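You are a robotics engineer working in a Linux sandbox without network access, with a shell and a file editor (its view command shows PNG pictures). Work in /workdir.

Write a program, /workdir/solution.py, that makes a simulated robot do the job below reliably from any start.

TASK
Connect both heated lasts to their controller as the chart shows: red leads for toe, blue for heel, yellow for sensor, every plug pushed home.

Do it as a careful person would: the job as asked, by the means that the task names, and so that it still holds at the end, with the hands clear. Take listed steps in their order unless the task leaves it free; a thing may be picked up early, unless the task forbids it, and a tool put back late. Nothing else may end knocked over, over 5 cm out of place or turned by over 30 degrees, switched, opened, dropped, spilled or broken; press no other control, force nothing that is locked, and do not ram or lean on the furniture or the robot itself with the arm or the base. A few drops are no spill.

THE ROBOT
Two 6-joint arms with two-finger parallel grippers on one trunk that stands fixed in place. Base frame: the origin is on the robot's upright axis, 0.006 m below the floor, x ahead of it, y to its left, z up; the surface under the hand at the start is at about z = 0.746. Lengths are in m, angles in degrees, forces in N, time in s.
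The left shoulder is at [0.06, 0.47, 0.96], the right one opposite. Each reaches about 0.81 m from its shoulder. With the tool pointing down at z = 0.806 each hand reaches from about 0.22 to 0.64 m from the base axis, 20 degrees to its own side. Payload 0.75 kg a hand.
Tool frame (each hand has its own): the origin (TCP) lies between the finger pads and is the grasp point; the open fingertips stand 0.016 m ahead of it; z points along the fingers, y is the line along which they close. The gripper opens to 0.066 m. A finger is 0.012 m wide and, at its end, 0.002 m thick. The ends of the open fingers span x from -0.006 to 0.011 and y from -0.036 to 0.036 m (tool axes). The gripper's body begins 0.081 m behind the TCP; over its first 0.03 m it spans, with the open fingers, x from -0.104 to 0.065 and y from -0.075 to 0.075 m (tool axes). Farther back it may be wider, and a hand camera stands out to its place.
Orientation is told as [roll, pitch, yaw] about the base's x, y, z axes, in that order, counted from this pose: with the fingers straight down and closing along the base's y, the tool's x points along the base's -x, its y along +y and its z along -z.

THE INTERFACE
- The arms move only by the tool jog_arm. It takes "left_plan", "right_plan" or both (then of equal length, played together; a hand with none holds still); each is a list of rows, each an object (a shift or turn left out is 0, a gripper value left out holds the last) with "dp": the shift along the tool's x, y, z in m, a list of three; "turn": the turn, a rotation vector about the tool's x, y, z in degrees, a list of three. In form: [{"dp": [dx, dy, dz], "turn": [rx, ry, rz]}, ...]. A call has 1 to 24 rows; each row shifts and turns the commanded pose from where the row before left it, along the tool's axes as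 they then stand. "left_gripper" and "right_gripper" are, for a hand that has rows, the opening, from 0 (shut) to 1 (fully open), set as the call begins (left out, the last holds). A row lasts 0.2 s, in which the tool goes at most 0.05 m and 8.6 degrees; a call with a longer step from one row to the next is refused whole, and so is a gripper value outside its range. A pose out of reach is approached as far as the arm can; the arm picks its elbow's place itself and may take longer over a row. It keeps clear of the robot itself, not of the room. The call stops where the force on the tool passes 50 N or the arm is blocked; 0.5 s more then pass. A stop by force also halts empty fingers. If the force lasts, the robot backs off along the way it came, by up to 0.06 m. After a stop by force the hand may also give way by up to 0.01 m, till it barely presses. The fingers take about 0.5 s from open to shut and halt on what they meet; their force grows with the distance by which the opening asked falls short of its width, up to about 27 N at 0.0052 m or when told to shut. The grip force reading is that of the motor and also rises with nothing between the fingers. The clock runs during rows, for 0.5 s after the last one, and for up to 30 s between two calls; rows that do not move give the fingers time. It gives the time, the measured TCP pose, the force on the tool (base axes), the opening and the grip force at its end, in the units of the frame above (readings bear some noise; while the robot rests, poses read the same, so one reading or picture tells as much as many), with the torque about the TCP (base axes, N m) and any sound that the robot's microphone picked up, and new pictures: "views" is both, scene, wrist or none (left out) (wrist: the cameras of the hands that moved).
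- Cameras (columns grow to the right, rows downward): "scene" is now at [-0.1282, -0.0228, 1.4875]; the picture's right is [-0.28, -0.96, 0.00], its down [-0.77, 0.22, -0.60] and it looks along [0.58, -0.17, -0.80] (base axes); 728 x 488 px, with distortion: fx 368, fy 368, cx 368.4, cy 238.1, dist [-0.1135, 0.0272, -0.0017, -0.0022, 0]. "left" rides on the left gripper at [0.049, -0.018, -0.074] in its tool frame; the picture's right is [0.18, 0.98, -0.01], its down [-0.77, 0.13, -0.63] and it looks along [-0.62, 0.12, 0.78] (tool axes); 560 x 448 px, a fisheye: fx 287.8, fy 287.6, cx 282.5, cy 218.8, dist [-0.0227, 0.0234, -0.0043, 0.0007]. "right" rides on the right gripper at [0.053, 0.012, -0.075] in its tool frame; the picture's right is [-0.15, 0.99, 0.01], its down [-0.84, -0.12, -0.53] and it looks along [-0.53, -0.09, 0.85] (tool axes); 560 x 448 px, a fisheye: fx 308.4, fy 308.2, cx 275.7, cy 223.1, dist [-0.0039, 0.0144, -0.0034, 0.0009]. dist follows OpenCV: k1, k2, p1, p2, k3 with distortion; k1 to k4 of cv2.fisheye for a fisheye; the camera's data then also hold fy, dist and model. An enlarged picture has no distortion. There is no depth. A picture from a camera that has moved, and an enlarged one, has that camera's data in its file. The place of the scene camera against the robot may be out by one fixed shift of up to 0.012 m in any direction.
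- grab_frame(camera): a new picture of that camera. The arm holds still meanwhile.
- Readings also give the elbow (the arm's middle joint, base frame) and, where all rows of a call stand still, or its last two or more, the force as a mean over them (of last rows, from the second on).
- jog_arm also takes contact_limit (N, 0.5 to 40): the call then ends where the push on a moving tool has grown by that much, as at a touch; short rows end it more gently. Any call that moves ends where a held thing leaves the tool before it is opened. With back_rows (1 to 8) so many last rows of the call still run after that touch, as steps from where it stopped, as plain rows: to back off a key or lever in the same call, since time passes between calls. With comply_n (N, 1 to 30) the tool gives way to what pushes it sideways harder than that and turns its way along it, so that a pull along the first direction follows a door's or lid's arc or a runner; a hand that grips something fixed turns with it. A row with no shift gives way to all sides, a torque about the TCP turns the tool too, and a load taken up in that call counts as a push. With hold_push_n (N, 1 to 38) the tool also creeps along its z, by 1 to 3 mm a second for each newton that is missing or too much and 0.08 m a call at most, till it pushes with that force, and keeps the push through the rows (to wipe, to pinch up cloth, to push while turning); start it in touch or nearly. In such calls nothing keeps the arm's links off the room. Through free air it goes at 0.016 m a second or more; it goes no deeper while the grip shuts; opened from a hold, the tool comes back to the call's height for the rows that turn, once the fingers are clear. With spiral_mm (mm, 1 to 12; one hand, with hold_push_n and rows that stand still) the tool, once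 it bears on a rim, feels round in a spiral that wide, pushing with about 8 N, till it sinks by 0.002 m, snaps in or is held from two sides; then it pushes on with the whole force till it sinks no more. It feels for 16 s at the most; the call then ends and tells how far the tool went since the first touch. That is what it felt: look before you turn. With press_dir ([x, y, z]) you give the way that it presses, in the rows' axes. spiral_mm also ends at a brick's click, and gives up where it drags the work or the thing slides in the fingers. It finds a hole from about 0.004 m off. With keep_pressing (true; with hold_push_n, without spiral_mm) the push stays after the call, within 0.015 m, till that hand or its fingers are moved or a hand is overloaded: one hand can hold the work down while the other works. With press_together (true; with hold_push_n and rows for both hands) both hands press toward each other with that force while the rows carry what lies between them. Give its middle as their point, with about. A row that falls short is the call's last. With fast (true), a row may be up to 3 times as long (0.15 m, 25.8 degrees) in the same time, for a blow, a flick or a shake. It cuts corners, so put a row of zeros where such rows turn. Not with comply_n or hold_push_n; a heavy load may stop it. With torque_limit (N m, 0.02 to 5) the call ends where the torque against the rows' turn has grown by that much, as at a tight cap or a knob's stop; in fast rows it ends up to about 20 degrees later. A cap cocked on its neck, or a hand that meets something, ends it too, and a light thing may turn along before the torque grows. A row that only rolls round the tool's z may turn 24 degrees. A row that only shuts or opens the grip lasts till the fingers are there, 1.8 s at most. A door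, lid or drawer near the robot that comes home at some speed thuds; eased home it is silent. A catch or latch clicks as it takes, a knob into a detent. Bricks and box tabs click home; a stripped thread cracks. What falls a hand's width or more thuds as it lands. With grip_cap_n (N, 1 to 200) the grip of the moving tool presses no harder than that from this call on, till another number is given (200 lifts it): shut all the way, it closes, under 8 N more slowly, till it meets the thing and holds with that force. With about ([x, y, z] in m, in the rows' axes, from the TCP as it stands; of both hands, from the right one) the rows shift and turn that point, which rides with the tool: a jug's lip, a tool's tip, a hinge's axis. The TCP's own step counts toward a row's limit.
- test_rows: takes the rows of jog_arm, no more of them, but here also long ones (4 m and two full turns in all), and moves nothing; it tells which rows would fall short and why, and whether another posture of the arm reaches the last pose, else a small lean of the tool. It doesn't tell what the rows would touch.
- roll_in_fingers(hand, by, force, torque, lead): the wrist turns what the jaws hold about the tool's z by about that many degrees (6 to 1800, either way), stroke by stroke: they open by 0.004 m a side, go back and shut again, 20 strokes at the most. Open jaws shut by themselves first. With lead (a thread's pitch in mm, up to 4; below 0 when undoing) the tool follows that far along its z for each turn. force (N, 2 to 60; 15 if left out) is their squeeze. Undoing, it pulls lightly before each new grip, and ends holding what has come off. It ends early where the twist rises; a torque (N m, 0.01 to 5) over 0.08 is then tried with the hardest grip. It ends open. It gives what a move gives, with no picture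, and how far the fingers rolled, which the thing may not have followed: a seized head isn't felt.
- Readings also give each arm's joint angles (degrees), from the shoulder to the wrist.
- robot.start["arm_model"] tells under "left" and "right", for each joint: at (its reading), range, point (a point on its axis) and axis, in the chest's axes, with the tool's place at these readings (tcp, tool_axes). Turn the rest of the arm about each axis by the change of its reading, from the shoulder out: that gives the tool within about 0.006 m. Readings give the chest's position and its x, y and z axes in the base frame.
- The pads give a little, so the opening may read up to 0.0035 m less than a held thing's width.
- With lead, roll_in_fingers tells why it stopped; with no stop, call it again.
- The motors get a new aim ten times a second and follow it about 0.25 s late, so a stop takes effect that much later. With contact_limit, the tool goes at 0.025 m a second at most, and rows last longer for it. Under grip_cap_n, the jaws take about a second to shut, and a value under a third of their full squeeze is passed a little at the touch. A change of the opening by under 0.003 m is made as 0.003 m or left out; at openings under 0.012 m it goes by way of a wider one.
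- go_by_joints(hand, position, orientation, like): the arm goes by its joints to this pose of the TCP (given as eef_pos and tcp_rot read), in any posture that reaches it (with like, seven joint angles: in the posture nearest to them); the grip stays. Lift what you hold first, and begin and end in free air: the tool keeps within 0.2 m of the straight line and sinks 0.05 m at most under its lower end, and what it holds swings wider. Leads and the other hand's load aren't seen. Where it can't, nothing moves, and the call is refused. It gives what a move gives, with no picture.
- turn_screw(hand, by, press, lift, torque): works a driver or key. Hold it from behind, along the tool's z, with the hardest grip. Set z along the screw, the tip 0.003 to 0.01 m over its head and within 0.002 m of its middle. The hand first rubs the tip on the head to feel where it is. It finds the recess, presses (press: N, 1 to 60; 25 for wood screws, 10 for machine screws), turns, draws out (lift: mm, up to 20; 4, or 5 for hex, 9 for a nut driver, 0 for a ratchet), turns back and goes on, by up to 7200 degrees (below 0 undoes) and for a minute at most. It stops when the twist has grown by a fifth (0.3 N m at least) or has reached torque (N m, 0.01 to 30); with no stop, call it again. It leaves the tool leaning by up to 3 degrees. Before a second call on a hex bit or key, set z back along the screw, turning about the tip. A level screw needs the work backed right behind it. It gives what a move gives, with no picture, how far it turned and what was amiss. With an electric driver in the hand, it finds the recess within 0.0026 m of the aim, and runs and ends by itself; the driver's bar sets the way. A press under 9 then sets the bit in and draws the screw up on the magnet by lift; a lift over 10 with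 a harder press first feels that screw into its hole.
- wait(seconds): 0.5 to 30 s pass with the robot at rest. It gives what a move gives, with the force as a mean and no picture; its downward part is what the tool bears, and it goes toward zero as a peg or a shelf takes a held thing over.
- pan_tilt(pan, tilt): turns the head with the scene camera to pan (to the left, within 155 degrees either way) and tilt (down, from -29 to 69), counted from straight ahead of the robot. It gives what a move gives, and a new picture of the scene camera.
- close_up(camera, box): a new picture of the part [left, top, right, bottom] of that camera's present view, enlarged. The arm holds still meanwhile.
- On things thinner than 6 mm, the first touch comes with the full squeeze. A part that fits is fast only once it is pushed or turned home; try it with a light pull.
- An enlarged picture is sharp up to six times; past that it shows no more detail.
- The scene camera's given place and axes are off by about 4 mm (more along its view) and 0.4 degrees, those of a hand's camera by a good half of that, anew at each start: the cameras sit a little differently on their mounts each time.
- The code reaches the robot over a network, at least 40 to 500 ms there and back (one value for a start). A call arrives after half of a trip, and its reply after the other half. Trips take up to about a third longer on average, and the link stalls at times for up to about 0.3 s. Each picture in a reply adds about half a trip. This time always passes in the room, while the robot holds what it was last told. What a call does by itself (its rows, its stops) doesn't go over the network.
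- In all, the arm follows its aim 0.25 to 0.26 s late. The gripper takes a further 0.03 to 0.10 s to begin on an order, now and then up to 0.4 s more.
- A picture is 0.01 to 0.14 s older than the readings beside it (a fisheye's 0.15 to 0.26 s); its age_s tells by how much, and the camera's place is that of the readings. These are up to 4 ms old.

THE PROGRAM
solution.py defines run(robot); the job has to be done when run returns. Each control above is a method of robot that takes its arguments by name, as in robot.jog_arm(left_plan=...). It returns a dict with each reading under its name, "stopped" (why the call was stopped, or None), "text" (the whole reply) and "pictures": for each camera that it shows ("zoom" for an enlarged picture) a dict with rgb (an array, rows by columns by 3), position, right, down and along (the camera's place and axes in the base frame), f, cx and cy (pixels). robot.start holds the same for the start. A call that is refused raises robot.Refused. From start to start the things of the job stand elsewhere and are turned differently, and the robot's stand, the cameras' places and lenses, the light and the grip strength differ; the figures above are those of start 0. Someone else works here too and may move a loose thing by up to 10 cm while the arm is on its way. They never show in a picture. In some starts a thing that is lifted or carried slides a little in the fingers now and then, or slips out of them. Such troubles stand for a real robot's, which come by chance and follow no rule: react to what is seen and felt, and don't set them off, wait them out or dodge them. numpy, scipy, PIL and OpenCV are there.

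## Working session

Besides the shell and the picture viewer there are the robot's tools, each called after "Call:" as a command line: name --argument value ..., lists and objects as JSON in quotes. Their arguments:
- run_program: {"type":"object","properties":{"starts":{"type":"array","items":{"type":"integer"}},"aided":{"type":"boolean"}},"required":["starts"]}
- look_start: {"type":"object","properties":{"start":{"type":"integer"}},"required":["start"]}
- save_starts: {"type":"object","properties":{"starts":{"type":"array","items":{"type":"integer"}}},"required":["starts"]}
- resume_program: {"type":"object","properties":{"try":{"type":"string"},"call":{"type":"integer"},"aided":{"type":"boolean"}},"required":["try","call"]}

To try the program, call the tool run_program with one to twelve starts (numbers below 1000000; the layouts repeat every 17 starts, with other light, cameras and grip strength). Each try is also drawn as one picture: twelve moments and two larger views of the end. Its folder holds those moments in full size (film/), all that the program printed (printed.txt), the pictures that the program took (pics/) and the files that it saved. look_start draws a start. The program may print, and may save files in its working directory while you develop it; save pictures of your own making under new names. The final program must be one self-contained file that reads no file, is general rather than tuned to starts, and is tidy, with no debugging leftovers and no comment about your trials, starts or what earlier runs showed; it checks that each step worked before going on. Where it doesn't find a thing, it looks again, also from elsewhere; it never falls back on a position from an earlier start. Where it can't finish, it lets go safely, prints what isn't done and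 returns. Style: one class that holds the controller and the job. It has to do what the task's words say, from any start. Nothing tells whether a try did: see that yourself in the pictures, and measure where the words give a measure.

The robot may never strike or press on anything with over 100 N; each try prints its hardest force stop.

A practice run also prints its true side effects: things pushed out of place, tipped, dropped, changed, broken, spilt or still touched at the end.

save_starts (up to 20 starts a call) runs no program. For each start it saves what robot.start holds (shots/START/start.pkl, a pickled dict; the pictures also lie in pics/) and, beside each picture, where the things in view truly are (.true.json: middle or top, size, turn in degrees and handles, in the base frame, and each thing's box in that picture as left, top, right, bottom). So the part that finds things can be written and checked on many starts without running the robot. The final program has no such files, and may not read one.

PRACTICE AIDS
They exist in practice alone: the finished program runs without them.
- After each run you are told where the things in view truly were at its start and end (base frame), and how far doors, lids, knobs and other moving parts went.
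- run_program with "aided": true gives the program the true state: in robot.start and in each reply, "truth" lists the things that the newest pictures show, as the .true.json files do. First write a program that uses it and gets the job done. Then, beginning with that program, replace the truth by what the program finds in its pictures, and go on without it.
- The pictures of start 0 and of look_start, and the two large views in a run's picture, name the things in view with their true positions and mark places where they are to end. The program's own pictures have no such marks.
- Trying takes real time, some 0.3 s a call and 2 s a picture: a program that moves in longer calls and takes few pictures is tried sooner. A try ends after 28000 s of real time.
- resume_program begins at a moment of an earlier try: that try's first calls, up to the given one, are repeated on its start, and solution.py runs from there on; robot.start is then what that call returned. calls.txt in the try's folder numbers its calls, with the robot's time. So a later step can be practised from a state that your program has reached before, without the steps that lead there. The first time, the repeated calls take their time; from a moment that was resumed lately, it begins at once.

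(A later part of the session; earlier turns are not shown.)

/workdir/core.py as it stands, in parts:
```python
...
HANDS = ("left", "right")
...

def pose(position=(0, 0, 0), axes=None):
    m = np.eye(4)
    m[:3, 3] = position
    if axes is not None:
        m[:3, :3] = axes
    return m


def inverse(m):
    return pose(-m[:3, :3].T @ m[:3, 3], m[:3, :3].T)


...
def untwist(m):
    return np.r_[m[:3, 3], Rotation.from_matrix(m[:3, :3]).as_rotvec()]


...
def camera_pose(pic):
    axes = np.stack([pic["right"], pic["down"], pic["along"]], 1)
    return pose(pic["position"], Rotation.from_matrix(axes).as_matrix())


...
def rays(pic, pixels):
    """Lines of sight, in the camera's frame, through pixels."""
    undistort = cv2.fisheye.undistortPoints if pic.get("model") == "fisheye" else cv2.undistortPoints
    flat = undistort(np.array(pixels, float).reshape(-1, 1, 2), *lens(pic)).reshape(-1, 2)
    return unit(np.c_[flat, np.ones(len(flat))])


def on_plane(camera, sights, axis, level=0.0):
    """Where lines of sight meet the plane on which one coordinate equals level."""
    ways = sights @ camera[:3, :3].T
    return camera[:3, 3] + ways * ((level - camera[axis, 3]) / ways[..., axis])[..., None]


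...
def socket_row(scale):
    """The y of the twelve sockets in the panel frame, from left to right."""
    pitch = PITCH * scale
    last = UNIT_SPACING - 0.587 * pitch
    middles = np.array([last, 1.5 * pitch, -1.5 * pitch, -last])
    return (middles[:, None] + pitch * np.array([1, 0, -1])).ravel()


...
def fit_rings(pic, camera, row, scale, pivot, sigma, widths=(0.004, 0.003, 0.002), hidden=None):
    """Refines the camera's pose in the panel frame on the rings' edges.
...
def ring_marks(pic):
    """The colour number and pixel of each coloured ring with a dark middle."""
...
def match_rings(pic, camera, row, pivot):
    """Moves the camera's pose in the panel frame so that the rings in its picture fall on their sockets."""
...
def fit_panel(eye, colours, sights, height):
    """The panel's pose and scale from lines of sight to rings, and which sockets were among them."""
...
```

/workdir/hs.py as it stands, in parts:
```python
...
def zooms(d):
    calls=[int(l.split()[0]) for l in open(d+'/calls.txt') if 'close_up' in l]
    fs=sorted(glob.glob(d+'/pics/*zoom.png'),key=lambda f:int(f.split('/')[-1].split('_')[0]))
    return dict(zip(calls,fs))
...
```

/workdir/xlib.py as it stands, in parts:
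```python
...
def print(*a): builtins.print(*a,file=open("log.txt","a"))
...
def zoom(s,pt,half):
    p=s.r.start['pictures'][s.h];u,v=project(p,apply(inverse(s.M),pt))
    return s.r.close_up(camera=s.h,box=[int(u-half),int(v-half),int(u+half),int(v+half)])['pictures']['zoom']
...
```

View /tmp/m.png

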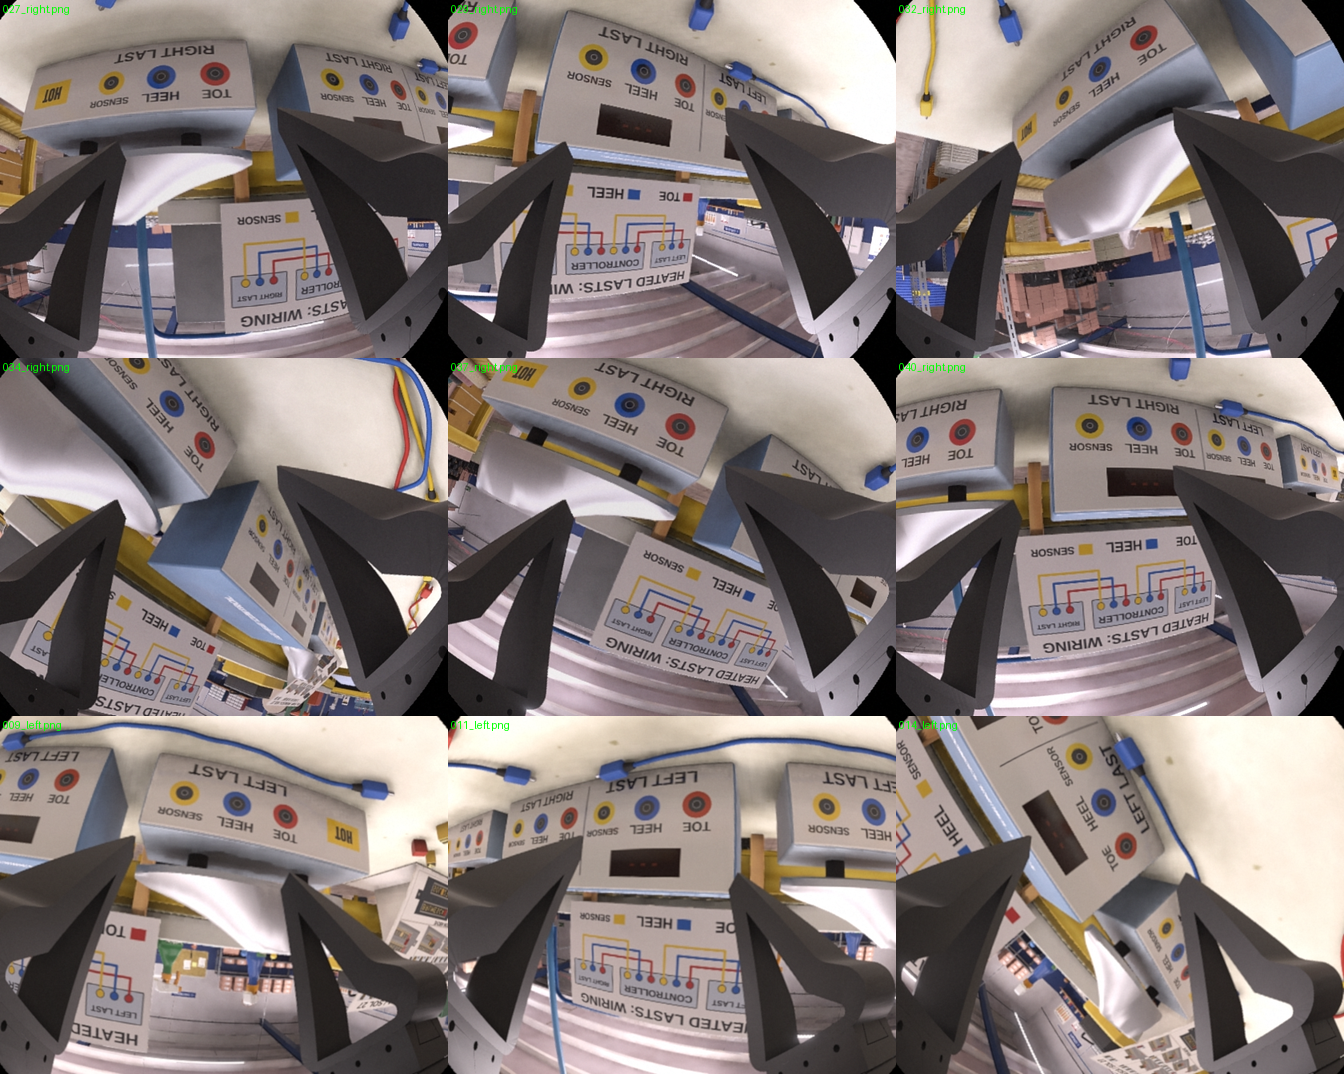

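```bash
cd /workdir; cat dat.py; cat xlib.py | head -40; cat > rp349.py <<'E'
import sys,json,glob,numpy as np,cv2
from core import *
def load(p):
    d=json.load(open(p.replace('.png','.json')));d['rgb']=cv2.imread(p)[:,:,::-1].copy();return d
R=sys.argv[1]
pics=[load(p) for p in sorted(glob.glob(R+'/pics/*zoom.png'))[:3]]
print(pics[0].keys())
marks=[(k,camera_pose(pic)[:3,:3]@rays(pic,px)[0]) for pic in pics for k,px in ring_marks(pic)]
f=fit_panel(np.array(pics[0]['position']),*map(np.array,zip(*marks)),0.782)
panel,scale=f[:2];row=socket_row(scale);print(panel.round(3),scale,len(f[2]))
np.set_printoptions(suppress=True,precision=3,linewidth=200)
for hand in HANDS:
  for p in sorted(glob.glob(R+'/pics/*%s.png'%hand))[1:7]:
    pic=load(p);cam=inverse(panel)@camera_pose(pic)
    m=ring_marks(pic);s=rays(pic,[x for _,x in m]);h=on_plane(cam,s,0)
    print(p[-13:],len(m))
    for (k,px),q in zip(m,h):
        d=q[1]-row[k::3];print('   ',k,px.round(),q[1:]*1e3,'dy',d[np.argmin(abs(d))]*1e3)
    piv=[0,np.median(h[:,1]),0]
    c=match_rings(pic,cam,row,piv)
    if c is None: print('  None');continue
    c2,sh=fit_rings(pic,c,row,scale,piv,[0.01,0.01,0.01,0.05,0.08,0.05])
    print('  ',sh.round(2),untwist(inverse(cam)@c2)*[1e3,1e3,1e3,57,57,57])
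E
python rp349.py runs/049_start349
```

```text
PK=b'\x80\x04\x95+\x01\x00\x00\x00\x00\x00\x00\x8c\x16numpy._core.multiarray\x94\x8c\x0c_reconstruct\x94\x93\x94\x8c\x05numpy\x94\x8c\x07ndarray\x94\x93\x94K\x00\x85\x94C\x01b\x94\x87\x94R\x94(K\x01K\x04K\x04\x86\x94h\x03\x8c\x05dtype\x94\x93\x94\x8c\x02f8\x94\x89\x88\x87\x94R\x94(K\x03\x8c\x01<\x94NNNJ\xff\xff\xff\xffJ\xff\xff\xff\xffK\x00t\x94b\x89C\x80\x10\xf1\xb7e\xff\xff\xef?\xb0\xc3\xf7q\x8e\xd7H?\x00\x00\x00\x00\x00\x00\x00\x00Ae;%\x89N\xe0?\xb0\xc3\xf7q\x8e\xd7H\xbf\x10\xf1\xb7e\xff\xff\xef?\x00\x00\x00\x00\x00\x00\x00\x00S\x0eN^\xdcp\x83?\x00\x00\x00\x00\x00\x00\x00\x00\x00\x00\x00\x00\x00\x00\x00\x00\x00\x00\x00\x00\x00\x00\xf0?\x85H\xf8\xac\x0f\xe5\xe8?\x00\x00\x00\x00\x00\x00\x00\x00\x00\x00\x00\x00\x00\x00\x00\x00\x00\x00\x00\x00\x00\x00\x00\x00\x00\x00\x00\x00\x00\x00\xf0?\x94t\x94bh\x00\x8c\x06scalar\x94\x93\x94h\x0fC\x08,\xf5~\x16\x88\x97\xf0?\x94\x86\x94R\x94\x86\x94.'
CMD=b'\x80\x04\x95\x0b\x01\x00\x00\x00\x00\x00\x00\x8c\x16numpy._core.multiarray\x94\x8c\x0c_reconstruct\x94\x93\x94\x8c\x05numpy\x94\x8c\x07ndarray\x94\x93\x94K\x00\x85\x94C\x01b\x94\x87\x94R\x94(K\x01K\x03\x85\x94h\x03\x8c\x05dtype\x94\x93\x94\x8c\x02f8\x94\x89\x88\x87\x94R\x94(K\x03\x8c\x01<\x94NNNJ\xff\xff\xff\xffJ\xff\xff\xff\xffK\x00t\x94b\x89C\x18K\x7f*B}\xb6\xdf?\xd9^:\xd1~2\xb5?=\xb41\xc56\t\xea?\x94t\x94bh\x02h\x05K\x00\x85\x94h\x07\x87\x94R\x94(K\x01K\x03K\x03\x86\x94h\x0f\x89CH\x1d\xd3\x1b]*.\xe9\xbf\x01\x18z\xb3\xcd\xf8m?\x9e\xb0g\xe3/\xbf\xe3?d\xe6\xe4Bu\x99\xa4\xbf\xc2\xa1\x18f\xef\xeb\xef?o\x0fZ\xbd\xb5K\xad\xbfd\x11%-\x85\xb4\xe3\xbf\n\xac\x98\x00\xcd\xe1\xb1\xbf\xd1\xe8\xb1\xbe+\x1d\xe9\xbf\x94t\x94b\x86\x94.'
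import numpy as np
from scipy.spatial.transform import Rotation as Rot
R0=np.diag([-1.,1,-1])
def ori(r,p,y): return Rot.from_euler('xyz',[r,p,y],degrees=True).as_matrix()@R0
def Rx(a): c,s=np.cos(a),np.sin(a); return np.array([[1,0,0],[0,c,-s],[0,s,c]])
def Ry(a): c,s=np.cos(a),np.sin(a); return np.array([[c,0,s],[0,1,0],[-s,0,c]])
def Rz(a): c,s=np.cos(a),np.sin(a); return np.array([[c,-s,0],[s,c,0],[0,0,1]])
T6=np.array([[0,0,1.],[0,1,0],[-1,0,0]])
SH={'left':np.array([.06,.47,.96]),'right':np.array([.06,-.47,.96])}
def fk(h,q):
    A=Rz(q[0]);B=A@Ry(q[1]);el=SH[h]+B@[.05955,0,.3]
    C=B@Ry(q[2]-np.pi/2);w=el+C@[.3,0,0]
    D=C@Rx(q[3]);E=D@Ry(q[4]);F=E@Rx(q[5]);p=w+F@[.1998,0,0]
    ax=[A[:,2],A[:,1],A[:,1],C[:,0],D[:,1],E[:,0]];pt=[SH[h],SH[h],el,w,w,w]
    J=np.array([np.r_[np.cross(a,p-o),a] for a,o in zip(ax,pt)]).T
    return p,F@T6,J
def ik(h,p,R):
    w=p-.1998*R[:,2]-SH[h]
    q0=np.arctan2(w[1],w[0]);r=np.hypot(w[0],w[1]);d=np.hypot(r,w[2]);U=np.hypot(.05955,.3);a0=np.arctan2(.05955,.3)
    if d>U+.3: return None
    q1=np.pi/2-np.arctan2(w[2],r)-np.arccos((U*U+d*d-.09)/(2*U*d))-a0
    q2=np.pi-np.arccos((U*U+.09-d*d)/(2*U*.3))+a0
    M=(Rz(q0)@Ry(q1+q2-np.pi/2)).T@R@T6.T
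    return np.array([q0,q1,q2,np.arctan2(M[1,0],-M[2,0]),np.arccos(np.clip(M[0,0],-1,1)),np.arctan2(M[0,1],M[0,2])])
def qread(h,o):
    a=np.radians(np.array(o[h+'_joint angles'])[[0,1,3,4,5,6]])
    return a*([-1,1,1,-1,1,-1] if h=='left' else 1)
import pickle,builtins
def print(*a): builtins.print(*a,file=open("log.txt","a"))
np.set_printoptions(precision=2,suppress=True,linewidth=200)
DB=np.radians([.28,.68,.5,.35,.17,.5])
def rows(p0,Ra,p1,Rb,n=None,step=0.03,ang=6):
    rv=Rot.from_matrix(Ra.T@Rb).as_rotvec()
    if n is None: n=int(max(1,np.ceil(np.linalg.norm(p1-p0)/step),np.ceil(np.degrees(np.linalg.norm(rv))/ang)))
    out=[];R=Ra
    for i in range(n):
        out.append(dict(dp=(R.T@(p1-p0)/n).tolist(),turn=np.degrees(rv/n).tolist()))
        R=R@Rot.from_rotvec(rv/n).as_matrix()
    return out
class A:
dict_keys(['position', 'right', 'down', 'along', 'f', 'cx', 'cy', 'age_s', 'rgb'])
[[ 0.998  0.055  0.     0.541]
 [-0.055  0.998  0.    -0.053]
 [ 0.     0.     1.     0.793]
 [ 0.     0.     0.     1.   ]] 0.9711290202052668 12
/009_left.png 7
    0 [356. 125.] [320.537 -18.494] dy 12.087820140752603
    0 [83. 80.] [115.136  -7.851] dy 3.456431936296203
    1 [296. 110.] [272.542 -16.138] dy 8.76456028976963
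    1 [35. 79.] [70.297 -5.675] dy 3.2895864352208424
    2 [236. 309.] [254.933 123.51 ] dy 35.82702015846023
    2 [230.  96.] [225.377 -13.734] dy 6.271842751318951
    2 [427. 148.] [390.024 -21.9  ] dy 170.91845891907658
   [0.77 0.86 0.75 0.83 0.66 0.2  0.   0.   0.   0.   0.   0.  ] [-7.404  5.925  5.021 -0.958 -1.557  1.892]
/011_left.png 8
    0 [151. 127.] [-13.591  -6.802] dy 8.74526292272762
    0 [311. 110.] [121.3   -11.132] dy 9.620049731949381
    1 [116. 134.] [-57.21   -5.297] dy 9.797443347875245
    1 [532. 120.] [282.505 -16.889] dy 18.72710116404014
    1 [248. 115.] [75.687 -9.53 ] dy 8.679421190110684
    2 [ 88. 140.] [-100.093   -3.541] dy 11.586562134447032
    2 [195. 121.] [30.593 -7.989] dy 8.256824333142788
    2 [473. 113.] [234.212 -15.202] dy 15.105932785499988
   [0.   0.83 0.8  0.94 0.78 0.72 0.61 0.52 0.28 0.   0.   0.  ] [-4.198  7.472  9.647  0.059 -1.939  1.205]
/014_left.png 5
    0 [287. 162.] [128.894 -15.264] dy 17.21457901668097
    1 [352. 295.] [294.448 -21.263] dy 30.670442991330983
    1 [259. 108.] [ 82.338 -13.709] dy 15.330280418495642
    2 [338. 265.] [245.164 -19.645] dy 26.057881958957697
    2 [228.  50.] [ 36.127 -12.227] dy 13.79127244899104
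   [0.08 0.36 0.5  0.77 0.83 0.81 0.3  0.   0.   0.   0.   0.  ] [-10.4    -4.408  -4.874   0.314  -2.057   0.817]
/016_left.png 3
    0 [261. 146.] [321.58 -25.09] dy 13.130616101724835
    1 [222. 105.] [272.277 -22.068] dy 8.49901064107006
    2 [174.  57.] [223.741 -18.952] dy 4.635207590836076
   [0.64 0.78 0.78 0.   0.   0.   0.   0.   0.   0.   0.   0.  ] [-7.087  1.147 -2.825 -2.407 -1.696  0.444]
/019_left.png 5
    0 [176. 215.] [103.854  -8.229] dy -7.825424622713434
    0 [377.  62.] [310.923 -21.368] dy 2.4733929187001347
    1 [149. 238.] [58.508 -6.004] dy -8.500281446973373
    1 [321. 100.] [262.72  -18.486] dy -1.0576055168856624
    2 [269. 138.] [215.064 -15.495] dy -4.041948749521823
   [0.8  0.72 0.7  0.42 0.28 0.   0.   0.   0.   0.   0.   0.  ] [ 6.95   9.663  7.787  0.432 -0.753  2.586]
/021_left.png 4
    0 [318.  96.] [326.77  -20.676] dy 18.320322906778486
    1 [257. 110.] [278.577 -18.913] dy 14.799548529359496
    2 [193. 128.] [231.392 -17.089] dy 12.285986868010884
    2 [395.  85.] [397.879 -22.753] dy 178.7731917734267
   [0.91 0.83 0.83 0.47 0.34 0.   0.   0.   0.   0.   0.   0.  ] [-4.493 12.751  8.637 -1.48  -2.025  1.143]
027_right.png 8
    0 [498. 112.] [-50.196  11.106] dy -27.860321670399507
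    0 [268.  92.] [-238.487  -29.482] dy -19.38107855495433
    1 [461. 106.] [-87.644   3.264] dy -20.636234657791768
    1 [201.  96.] [-291.65   -40.821] dy -27.872509757618623
    2 [527. 119.] [-15.475  18.608] dy -37.811232046756075
    2 [139. 103.] [-349.751  -53.63 ] dy -41.30189798217449
    2 [415.  99.] [-127.778   -5.288] dy -16.097786176676816
    2 [ 66. 118.] [-443.4    -73.581] dy -134.95041828697313
   [0.   0.   0.   0.   0.16 0.25 0.53 0.62 0.73 0.84 0.8  0.64] [10.973  6.781 16.916 -2.155  7.352 -7.191]
029_right.png 5
    0 [296. 107.] [-50.015 -11.729] dy -27.679524740779726
    0 [18. 44.] [-269.12   -49.882] dy -50.014272212495825
    1 [244.  89.] [-93.209 -19.319] dy -26.201092485211728
    2 [338. 123.] [-9.939 -4.804] dy -32.27447114839557
    2 [182.  72.] [-139.596  -27.178] dy -27.91577988037644
   [0.   0.   0.   0.   0.06 0.53 0.61 0.59 0.14 0.   0.   0.  ] [11.892  7.258 14.382 -1.993  6.711 -7.014]
032_right.png 4
    0 [309.  47.] [-231.025  -42.787] dy -11.919073621425246
    1 [254.  86.] [-291.034  -60.349] dy -27.25592937903881
    2 [210. 122.] [-359.637  -80.602] dy -51.18753217247085
    2 [164. 163.] [-474.328 -113.696] dy -165.8783223728238
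  None
034_right.png 4
    0 [255. 109.] [-224.104  -29.28 ] dy -4.998327787933632
    1 [347. 239.] [-85.018  11.423] dy -18.009814243482523
    1 [214.  57.] [-274.823  -43.857] dy -11.045517457953125
    2 [327. 209.] [-121.56     0.852] dy -9.880585511647915
   [0.   0.   0.   0.   0.   0.03 0.06 0.22 0.48 0.67 0.8  0.52] [-9.844 12.673 19.3   -0.472  4.922 -9.519]
037_right.png 4
    0 [290.  86.] [-251.287  -31.209] dy -32.1818127317936
    1 [227.  59.] [-305.168  -40.255] dy -41.39038124787259
    2 [167.  38.] [-363.568  -50.259] dy -55.11800568222808
    2 [96. 19.] [-456.774  -65.757] dy -148.32473063300017
   [0.   0.   0.   0.   0.   0.   0.   0.   0.06 0.42 0.03 0.03] [61.603  0.284 -3.641 -9.805 -8.228 -8.953]
040_right.png 8
    0 [462. 117.] [58.471  9.328] dy -53.20922239470654
    0 [357.  95.] [-52.809  -9.012] dy -30.473510619451943
    0 [82. 92.] [-266.568  -44.241] dy -47.46259460817998
    1 [435. 110.] [24.03   3.586] dy -42.978170191928264
    1 [ 27. 102.] [-326.126  -54.312] dy -62.34882689041221
    1 [304.  88.] [-95.394 -16.008] dy -28.386138209031227
    2 [400. 102.] [-13.172  -2.533] dy -35.50773410369815
    2 [242.  85.] [-140.957  -23.328] dy -29.277575606976164
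   [0.   0.   0.   0.12 0.52 0.45 0.66 0.42 0.05 0.02 0.06 0.03] [18.847  3.032 -0.095 -3.654  6.125 -6.698]
```

Call:
save_starts --starts '[349]'

```text
shots/349: start.pkl, pics/000_scene.true.json, pics/000_right.true.json, pics/000_left.true.json
```

```bash
cd /workdir; cat arm.py; cat dev.py
```

```text
# ---------------------------------------------------------------- arms

def forward(shoulder, q):
    """The tool's pose and the arm's Jacobian at six joint angles."""
    waist = turn(2, q[0])
    elbow = shoulder + waist @ turn(1, q[1]) @ UPPER_ARM
    forearm = waist @ turn(1, q[1] + q[2] - np.pi / 2)
    wrist = elbow + forearm[:, 0] * FOREARM
    bent = forearm @ turn(0, q[3]) @ turn(1, q[4])
    tcp = wrist + bent[:, 0] * HAND
    axes = np.array([waist[:, 2], waist[:, 1], waist[:, 1], forearm[:, 0], bent[:, 1], bent[:, 0]])
    levers = tcp - np.array([shoulder, shoulder, elbow, wrist, wrist, wrist])
    return pose(tcp, bent @ turn(0, q[5]) @ turn(1, np.pi / 2)), np.c_[np.cross(axes, levers), axes].T


def backward(shoulder, tool):
    """The joint angles for a pose of the tool, elbow up."""
    wrist = tool[:3, 3] - HAND * tool[:3, 2] - shoulder
    upper, crook = np.linalg.norm(UPPER_ARM), np.arctan2(UPPER_ARM[0], UPPER_ARM[2])
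    span = np.clip(np.linalg.norm(wrist), 0.05, upper + FOREARM - 1e-4)
    waist = np.arctan2(wrist[1], wrist[0])
    lean = (np.arctan2(np.hypot(*wrist[:2]), wrist[2]) - crook
            - np.arccos((upper ** 2 + span ** 2 - FOREARM ** 2) / (2 * upper * span)))
    elbow = np.pi + crook - np.arccos((upper ** 2 + FOREARM ** 2 - span ** 2) / (2 * upper * FOREARM))
    m = (turn(2, waist) @ turn(1, lean + elbow - np.pi / 2)).T @ tool[:3, :3] @ turn(1, -np.pi / 2)
    return np.array([waist, lean, elbow, np.arctan2(m[1, 0], -m[2, 0]), np.arccos(np.clip(m[0, 0], -1, 1)),
                     np.arctan2(m[0, 1], m[0, 2])])


def true_tool(shoulder, q, errors):
    """Where the tool truly is when the joints read q."""
    return forward(shoulder + errors[:3], q + errors[3:9] + errors[9:15] * forward(shoulder, q)[1][2])[0]


def row_count(start, end):
    """How many rows at full speed lie between two poses."""
    step = untwist(inverse(start) @ end)
    return max(np.linalg.norm(step[:3]) / 0.03, np.linalg.norm(step[3:]) / np.radians(7))


def spare_reach(shoulder, wrists):
    """How much farther the wrist could go from these places."""
    out, up = np.linalg.norm((wrists - shoulder)[..., :2], axis=-1), (wrists - shoulder)[..., 2]
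    lowest_elbow = turn(1, MOST_LEAN) @ UPPER_ARM
    leaning = (out > lowest_elbow[0]) & (up * lowest_elbow[0] < out * lowest_elbow[2])
    spare = np.where(leaning, FOREARM - np.hypot(out - lowest_elbow[0], up - lowest_elbow[2]), 1)
    return np.minimum(np.minimum(spare, 0.602 - np.hypot(out, up)), out - 0.12)


@functools.cache
def hand_points(opening):
    """Points on the surface of the hand, in the tool's frame."""
    def block(xs, ys, zs):
        return np.stack(np.meshgrid(xs, ys, zs), -1).reshape(-1, 3)

    parts = [block([-0.034, 0, 0.034], np.linspace(-0.075, 0.075, 7), [-0.086, -0.108]),
             block([0.045, 0.066], [-0.028, 0, 0.028], [-0.067, -0.085]),
             block([-0.06, -0.085, -0.112], [-0.022, 0.022], [-0.103, -0.14]),
             block([-0.035, 0.035], [-0.035, 0.035], [-0.14, -0.2])]
    for t in np.linspace(0, 1, 6):
        wide, out = 0.005 + 0.023 * t, opening / 2 + 0.002 + 0.021 * t
        parts.append(block([-wide, 0, wide], [-out, out], [FINGERTIP - 0.066 * t]))
    return np.concatenate(parts)


def near_finger(pic, mount, opening):
    """The corners, in a hand camera's picture, of the finger that hides one side of a held plug."""
    side = np.sign(mount[1, 3])
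    corners = [[x, side * (opening / 2 + y + out), z] for x, y, z in FINGER_EDGE for out in (0, 0.02)]
    return project(pic, apply(inverse(mount), corners))


def grip_pose(lean, roll, above, scale):
    """The tool's pose in a lying plug's frame.

    The fingers lean toward the pin, the hand is rolled about the plug, and the lowest corner
    of the open fingertips is that far above the plug's underside.
    """
    axes = turn(0, roll) @ turn(1, -lean) @ FINGERS_DOWN
    drop = np.abs(axes[2, :2]) @ [0.006, OPENING / 2 + 0.002]
    return pose([0.002, 0, above + drop - BODY[2] * scale] - axes[:, 2] * FINGERTIP, axes)


def way_up(tool):
    """The most nearly upright direction that runs between the fingers."""
    return unit([0, 0, 1] - tool[2, 1] * tool[:3, 1])


def way_out(tool):
    """The direction, back and up, in which the open fingers leave a plug."""
    return unit(0.8 * way_up(tool) - tool[:3, 2])


def squared(plug):
    """A plug's pose (tool frame) once flat pads have closed on it, and the angle by which it is rolled from that."""
    axis, across = unit(plug[:3, 0] * [1, 0, 1]), np.array([0, np.sign(plug[1, 1]), 0])
    up = np.cross(axis, across)
    return pose(plug[:3, 3] * [1, 0, 1], np.c_[axis, across, up]), np.arctan2(plug[:3, 1] @ up, plug[:3, 1] @ across)


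def box_clearance(points, boxes):
    """The least distance of points from boxes given by two corners; below zero inside one."""
    beyond = np.maximum(boxes[:, 0] - points[..., None, :], points[..., None, :] - boxes[:, 1])
    return (np.linalg.norm(np.maximum(beyond, 0), axis=-1) + np.minimum(beyond.max(-1), 0)).min((-1, -2))


def ease(t):
    t = np.clip(t, 0, 1)
    return t * t * (3 - 2 * t)


# How far along and how far aside the tool is at even steps of an arc.
PROGRESS = ease(np.linspace(-0.095, 1.095, 31))
BULGE = ease(np.linspace(0, 3.33, 31)) * ease(np.linspace(3.33, 0, 31))


def arcs(shoulder, start, goal):
    """Ways of the tool between two poses that bulge by various shifts and never flip the wrist."""
    first, last = backward(shoulder, start), backward(shoulder, goal)
    even = first + np.outer(PROGRESS, last - first)
    line = [pose(start[:3, 3] + s * (goal - start)[:3, 3], forward(shoulder, q)[0][:3, :3])
            for s, q in zip(PROGRESS, even)]
    for x, z in itertools.product(np.arange(-0.12, 0.07, 0.02), np.arange(0, 0.19, 0.02)):
        shift = np.array([x, 0, z])
        tools = np.array([pose(b * shift) @ tool for b, tool in zip(BULGE, line)])
        spare = spare_reach(shoulder, tools[:, :3, 3] - HAND * tools[:, :3, 2])
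        qs = np.array([backward(shoulder, tool) for tool in tools])
        if np.abs(np.diff(qs, axis=0)).max() > 0.6 or qs[:, 4].min() < 0.14 or np.abs(qs).max() > 3:
            tools = np.array([forward(shoulder, q)[0] for q in np.c_[qs[:, :3], even[:, 3:]]])
        yield SimpleNamespace(shift=shift, tools=tools, spare=spare)


# ---- dev hooks
import pickle,sys,time,traceback
from PIL import Image
np.set_printoptions(precision=1,suppress=True,linewidth=220)
CALLS=[0];NN=[0];T0=time.time()
def log(*a):
    with open('log.txt','a') as f: print('%4d'%CALLS[0],*a,file=f)
def save(im,tag=''):
    NN[0]+=1;Image.fromarray(im).save('d%04d_%s.jpg'%(CALLS[0],tag),quality=88)
def draw_plug(p,plug,sc,colour,im=None):
    im=p['rgb'].copy() if im is None else im
    for pts,pix in plug_outlines(p,plug,sc):
        m,_=spread(pts,pix,50)
        for x in project(p,apply(plug,m)):
            if abs(x).max()<3000: cv2.circle(im,tuple(np.round(x).astype(int).tolist()),1,(0,255,0),-1)
    x=np.clip(project(p,apply(plug,[(BODY[0]+PIN[colour])*sc,0,0])),-3000,3000)
    cv2.drawMarker(im,tuple(np.round(x).astype(int).tolist()),(255,255,255),cv2.MARKER_CROSS,9)
    return im
def draw_rings(p,C,row,sc,im=None):
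    im=p['rgb'].copy() if im is None else im
    for u in row:
        for r in (RING_OUTER,RING_INNER,0.0002):
            for x in project(p,apply(inverse(C),circle(30)*r*sc+[0,u,0])):
                if abs(x).max()<3000: cv2.circle(im,tuple(np.round(x).astype(int).tolist()),1,(255,0,255),-1)
    return im
def draw_view(V,leads,clutter=()):
    L=V['layers']
    im=np.clip(L['light'],0,1)[...,None]*[70,70,70]+np.clip(L['red'],0,1)[...,None]*[350,0,0]+np.clip(L['blue'],0,1)[...,None]*[0,100,350]+np.clip(L['yellow'],0,1)[...,None]*[250,250,0]
    im=np.ascontiguousarray(np.clip(im,0,255).astype(np.uint8));Ci=inverse(camera_pose(V))
    px=lambda x:tuple(np.round(project(V,apply(Ci,x))).astype(int).tolist())
    for l in leads:
        for x in l.course[::2]: cv2.circle(im,px(x),1,(255,255,255) if l.ends[1].seen else (255,0,255),-1)
        for e in l.ends: cv2.arrowedLine(im,px(e.plug[:3,3]),px(apply(e.plug,[.03,0,0])),(0,255,0),1,tipLength=.3)
    for x in clutter[:len(clutter)//2]: cv2.circle(im,px(x[:3]),0,(0,255,255),-1)
    return im
class Spy:
    def __init__(s,r): s.r=r;s.start=r.start;s.Refused=r.Refused;s.pic=None
    def __getattr__(s,n):
        def f(**k):
            o=getattr(s.r,n)(**k);CALLS[0]+=1
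            if o.get('pictures'): s.pic=list(o['pictures'].values())[0]
            x=[l for l in o['text'].split('\n') if not l.startswith(('left','right','chest','head p','clock','truth','stops so'))]
            if n in('jog_arm','go_by_joints','wait') and (x or o['stopped']): log('   !!',n,o['stopped'],x)
            return o
        return f
LAST={}
def spyfn(name):
    f=globals()[name]
    def g(*a,**k):
        r=f(*a,**k);LAST.setdefault(name,[]).append(r);del LAST[name][:-8];return r
    globals()[name]=g
for n in ('fit_plug','fit_rings','top_view'): spyfn(n)
def mm(T): d=untwist(T);return '%s %s'%(d[:3]*1e3,np.degrees(d[3:]))
def shares(): return [round(float(r[1]),2) for r in LAST.pop('fit_plug',[])]
RESUME=None;STEPS=[99]
class Done(BaseException): pass
class Dev(Wiring):
    def __init__(s,r):
        if not RESUME: return super().__init__(r)
        super().__init__(SimpleNamespace(start=pickle.load(open('/workdir/shots/0/start.pkl','rb')),Refused=r.Refused));s.robot,s.state=r,r.start
    def prepare(s):
        if not RESUME: return super().prepare()
        d=pickle.load(open('/workdir/runs/%s/s%04d.pkl'%RESUME,'rb'));CALLS[0]=RESUME[1]
        for p in d['lenses'].values(): p['rgb']=np.zeros(p['rgb'],np.uint8)
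        for h in HANDS: s.arms[h].__dict__.update(d['arms'][h].__dict__)
        del d['arms'],d['reach_costs'];s.__dict__.update(d)
        if not s.rolls: s.rolls={n:0 for n in s.home};s.filled={n:0 for n in s.home}
    def calibrate(s,h):
        super().calibrate(h);e=s.arms[h].errors
        log('CAL',h,e[:3]*1e3,np.degrees(e[3:9]),np.degrees(e[10:14]),e[15:18]*1e3,np.degrees(e[18:]),[int((r[1]>.4).sum()) for r in LAST.pop('fit_rings')],'panel',mm(s.panel),round(s.scale,3))
    def dump(s):
        pickle.dump({k:v for k,v in s.__dict__.items() if k not in('robot','state','lenses','setbacks')}|{'lenses':{k:{a:(b if a!='rgb' else b.shape) for a,b in p.items() if a!='layers'} for k,p in s.lenses.items()}},open('s%04d.pkl'%CALLS[0],'wb'))
    def survey(s,th):
        s.dump();n=len(LAST.pop('top_view',[]))
        L=super().survey(th);save(draw_view(LAST['top_view'][0],L,s.clutter),'top')
        log('SURVEY',th,'home',sorted(s.home),sorted(set(s.filled)-s.home) or '',[l.colour[0]+''.join('?o'[e.seen] if e.socket is None else '#' for e in l.ends) for l in L],'t=%d'%(time.time()-T0));return L
    def choose(s,L):
        STEPS[0]-=1
        if STEPS[0]<0: raise Done
        st=super().choose(L)
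        if st: log('STEP',st.hand,COLOURS[st.socket%3],st.socket,'cost %.1f'%st.cost,'at',mm(inverse(s.panel)@st.handle),'grasp',Rotation.from_matrix(st.grasp[:3,:3]@FINGERS_DOWN).as_euler('yxz',degrees=True),'z%.0f'%(st.grasp[2,3]*1e3),'' if st.kind=='direct' else 'SHIFT-'+st.kind+' '+(mm(inverse(s.panel)@st.place) if hasattr(st,'place') else mm(inverse(s.panel)@st.way[1]@inverse(st.grasp)) if st.kind=='lift' else ''))
        return st
    def follow(s,h,poses,*a,**k):
        super().follow(h,poses,*a,**k)
        if VERB: log('   mv',(s.tool(h)-poses[-1])[:3,3]*1e3,np.round(s.state[h+'_force']))
    def sight_plug(s,st,plug,*a):
        h=st.hand;c=COLOURS[st.socket%3]
        try: r=super().sight_plug(st,plug,*a)
        except RuntimeError: save(draw_plug(s.robot.pic,inverse(s.camera(h))@plug,s.scale,c),'noplug');log('  noplug',shares());raise
        save(draw_plug(s.robot.pic,inverse(s.camera(h))@r,s.scale,c),'plug');log('  plug',shares(),mm(inverse(plug)@r));return r
    def sight_held(s,st):
        h=st.hand;c=COLOURS[st.socket%3];b=s.arms[h].held
        try: r=super().sight_held(st)
        except RuntimeError: save(draw_plug(s.robot.pic,inverse(s.mount(h))@b,s.scale,c),'noheld');log('  noheld',shares());raise
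        if LAST.pop('new',0): save(draw_plug(r[0],inverse(s.mount(h))@s.arms[h].held@pose(axes=turn(0,s.arms[h].cant)),s.scale,c),'held')
        log('  held',shares(),mm(inverse(b)@s.arms[h].held),'c%.0f'%np.degrees(s.arms[h].cant),s.state[h+'_opening'],s.state[h+'_grasp_force']);return r
    def grip(s,h,o):
        super().grip(h,o)
        if o<.005: LAST['new']=1;log('  grip',s.state[h+'_opening'],s.state[h+'_grasp_force'])
    def sight_socket(s,st,mouth,near):
        r=super().sight_socket(st,mouth,near);h=st.hand;p=s.robot.pic
        save(draw_rings(p,inverse(r)@s.camera(h),[0],s.scale,draw_plug(p,inverse(s.mount(h))@s.arms[h].held,s.scale,COLOURS[st.socket%3])),'ring')
        LAST['off']=lambda:(inverse(r)@s.tool(h)@s.arms[h].held@pose([(BODY[0]+PIN[COLOURS[st.socket%3]])*s.scale,0,0]))[:3,3]
        log('  ring %.2f'%LAST['fit_rings'][-1][1][st.socket],(inverse(mouth)@r)[:3,3]*1e3,'plug',mm(inverse(r)@s.tool(h)@s.arms[h].held));return r
    def push_home(s,st,*a):
        h=st.hand
        if st.kind=='press': LAST['off']=lambda:(inverse(s.socket_pose(st.socket))@s.tool(h)@s.arms[h].held)[:3,3]
        LAST['tr']=[];o=LAST['off']()
        r=super().push_home(st,*a);log('  PUSH',r,o*1e3,' '.join(LAST['tr']),'end',LAST['off']()*1e3);return r
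    def push(s,h,f,*a):
        try: super().push(h,f,*a)
        finally:
            LAST['tr'].append('%d:%s'%(round(np.linalg.norm(f)),LAST['off']()*1e3))
            log('   f',round(np.linalg.norm(f)),np.round(s.state[h+'_force']@s.panel[:3,:3]),np.array(s.state[h+'_wrist_torque']@s.panel[:3,:3]),'rot',np.degrees(Rotation.from_matrix(s.tool(h)[:3,:3]@a[1].T).as_rotvec()@s.panel[:3,:3]),'off',LAST['off']()*1e3)
    def lift_lead(s,st):
        h=st.hand;LAST['tr']=[];LAST['off']=lambda:(inverse(s.socket_pose(st.socket))@s.tool(h)@s.arms[h].held)[:3,3]
        try: super().lift_lead(st)
        finally: log('  PULL',' '.join(LAST['tr']))
    def shed(s,h):
        c=CALLS[0];super().shed(h)
        if CALLS[0]-c>2: log('  !! SHED',CALLS[0]-c)
    def recover(s,*a):
        log('  SETBACK',sys.exc_info()[1]);super().recover(*a)
VERB=True
def run(robot):
    d=Dev(Spy(robot))
    try: d.work()
    except Done: pass
    except Exception: log(traceback.format_exc());print('CRASH')
    finally: log('END',len(d.home),'missing',sorted(set(range(12))-d.home),'steps',len(d.tried),'t=%d'%(time.time()-T0))
_sc=seek_cable
def seek_cable(pic,*a):
    r=_sc(pic,*a);save(pic['rgb'],'cable');log('  cable',None if r is None else r*1e3);return r
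```

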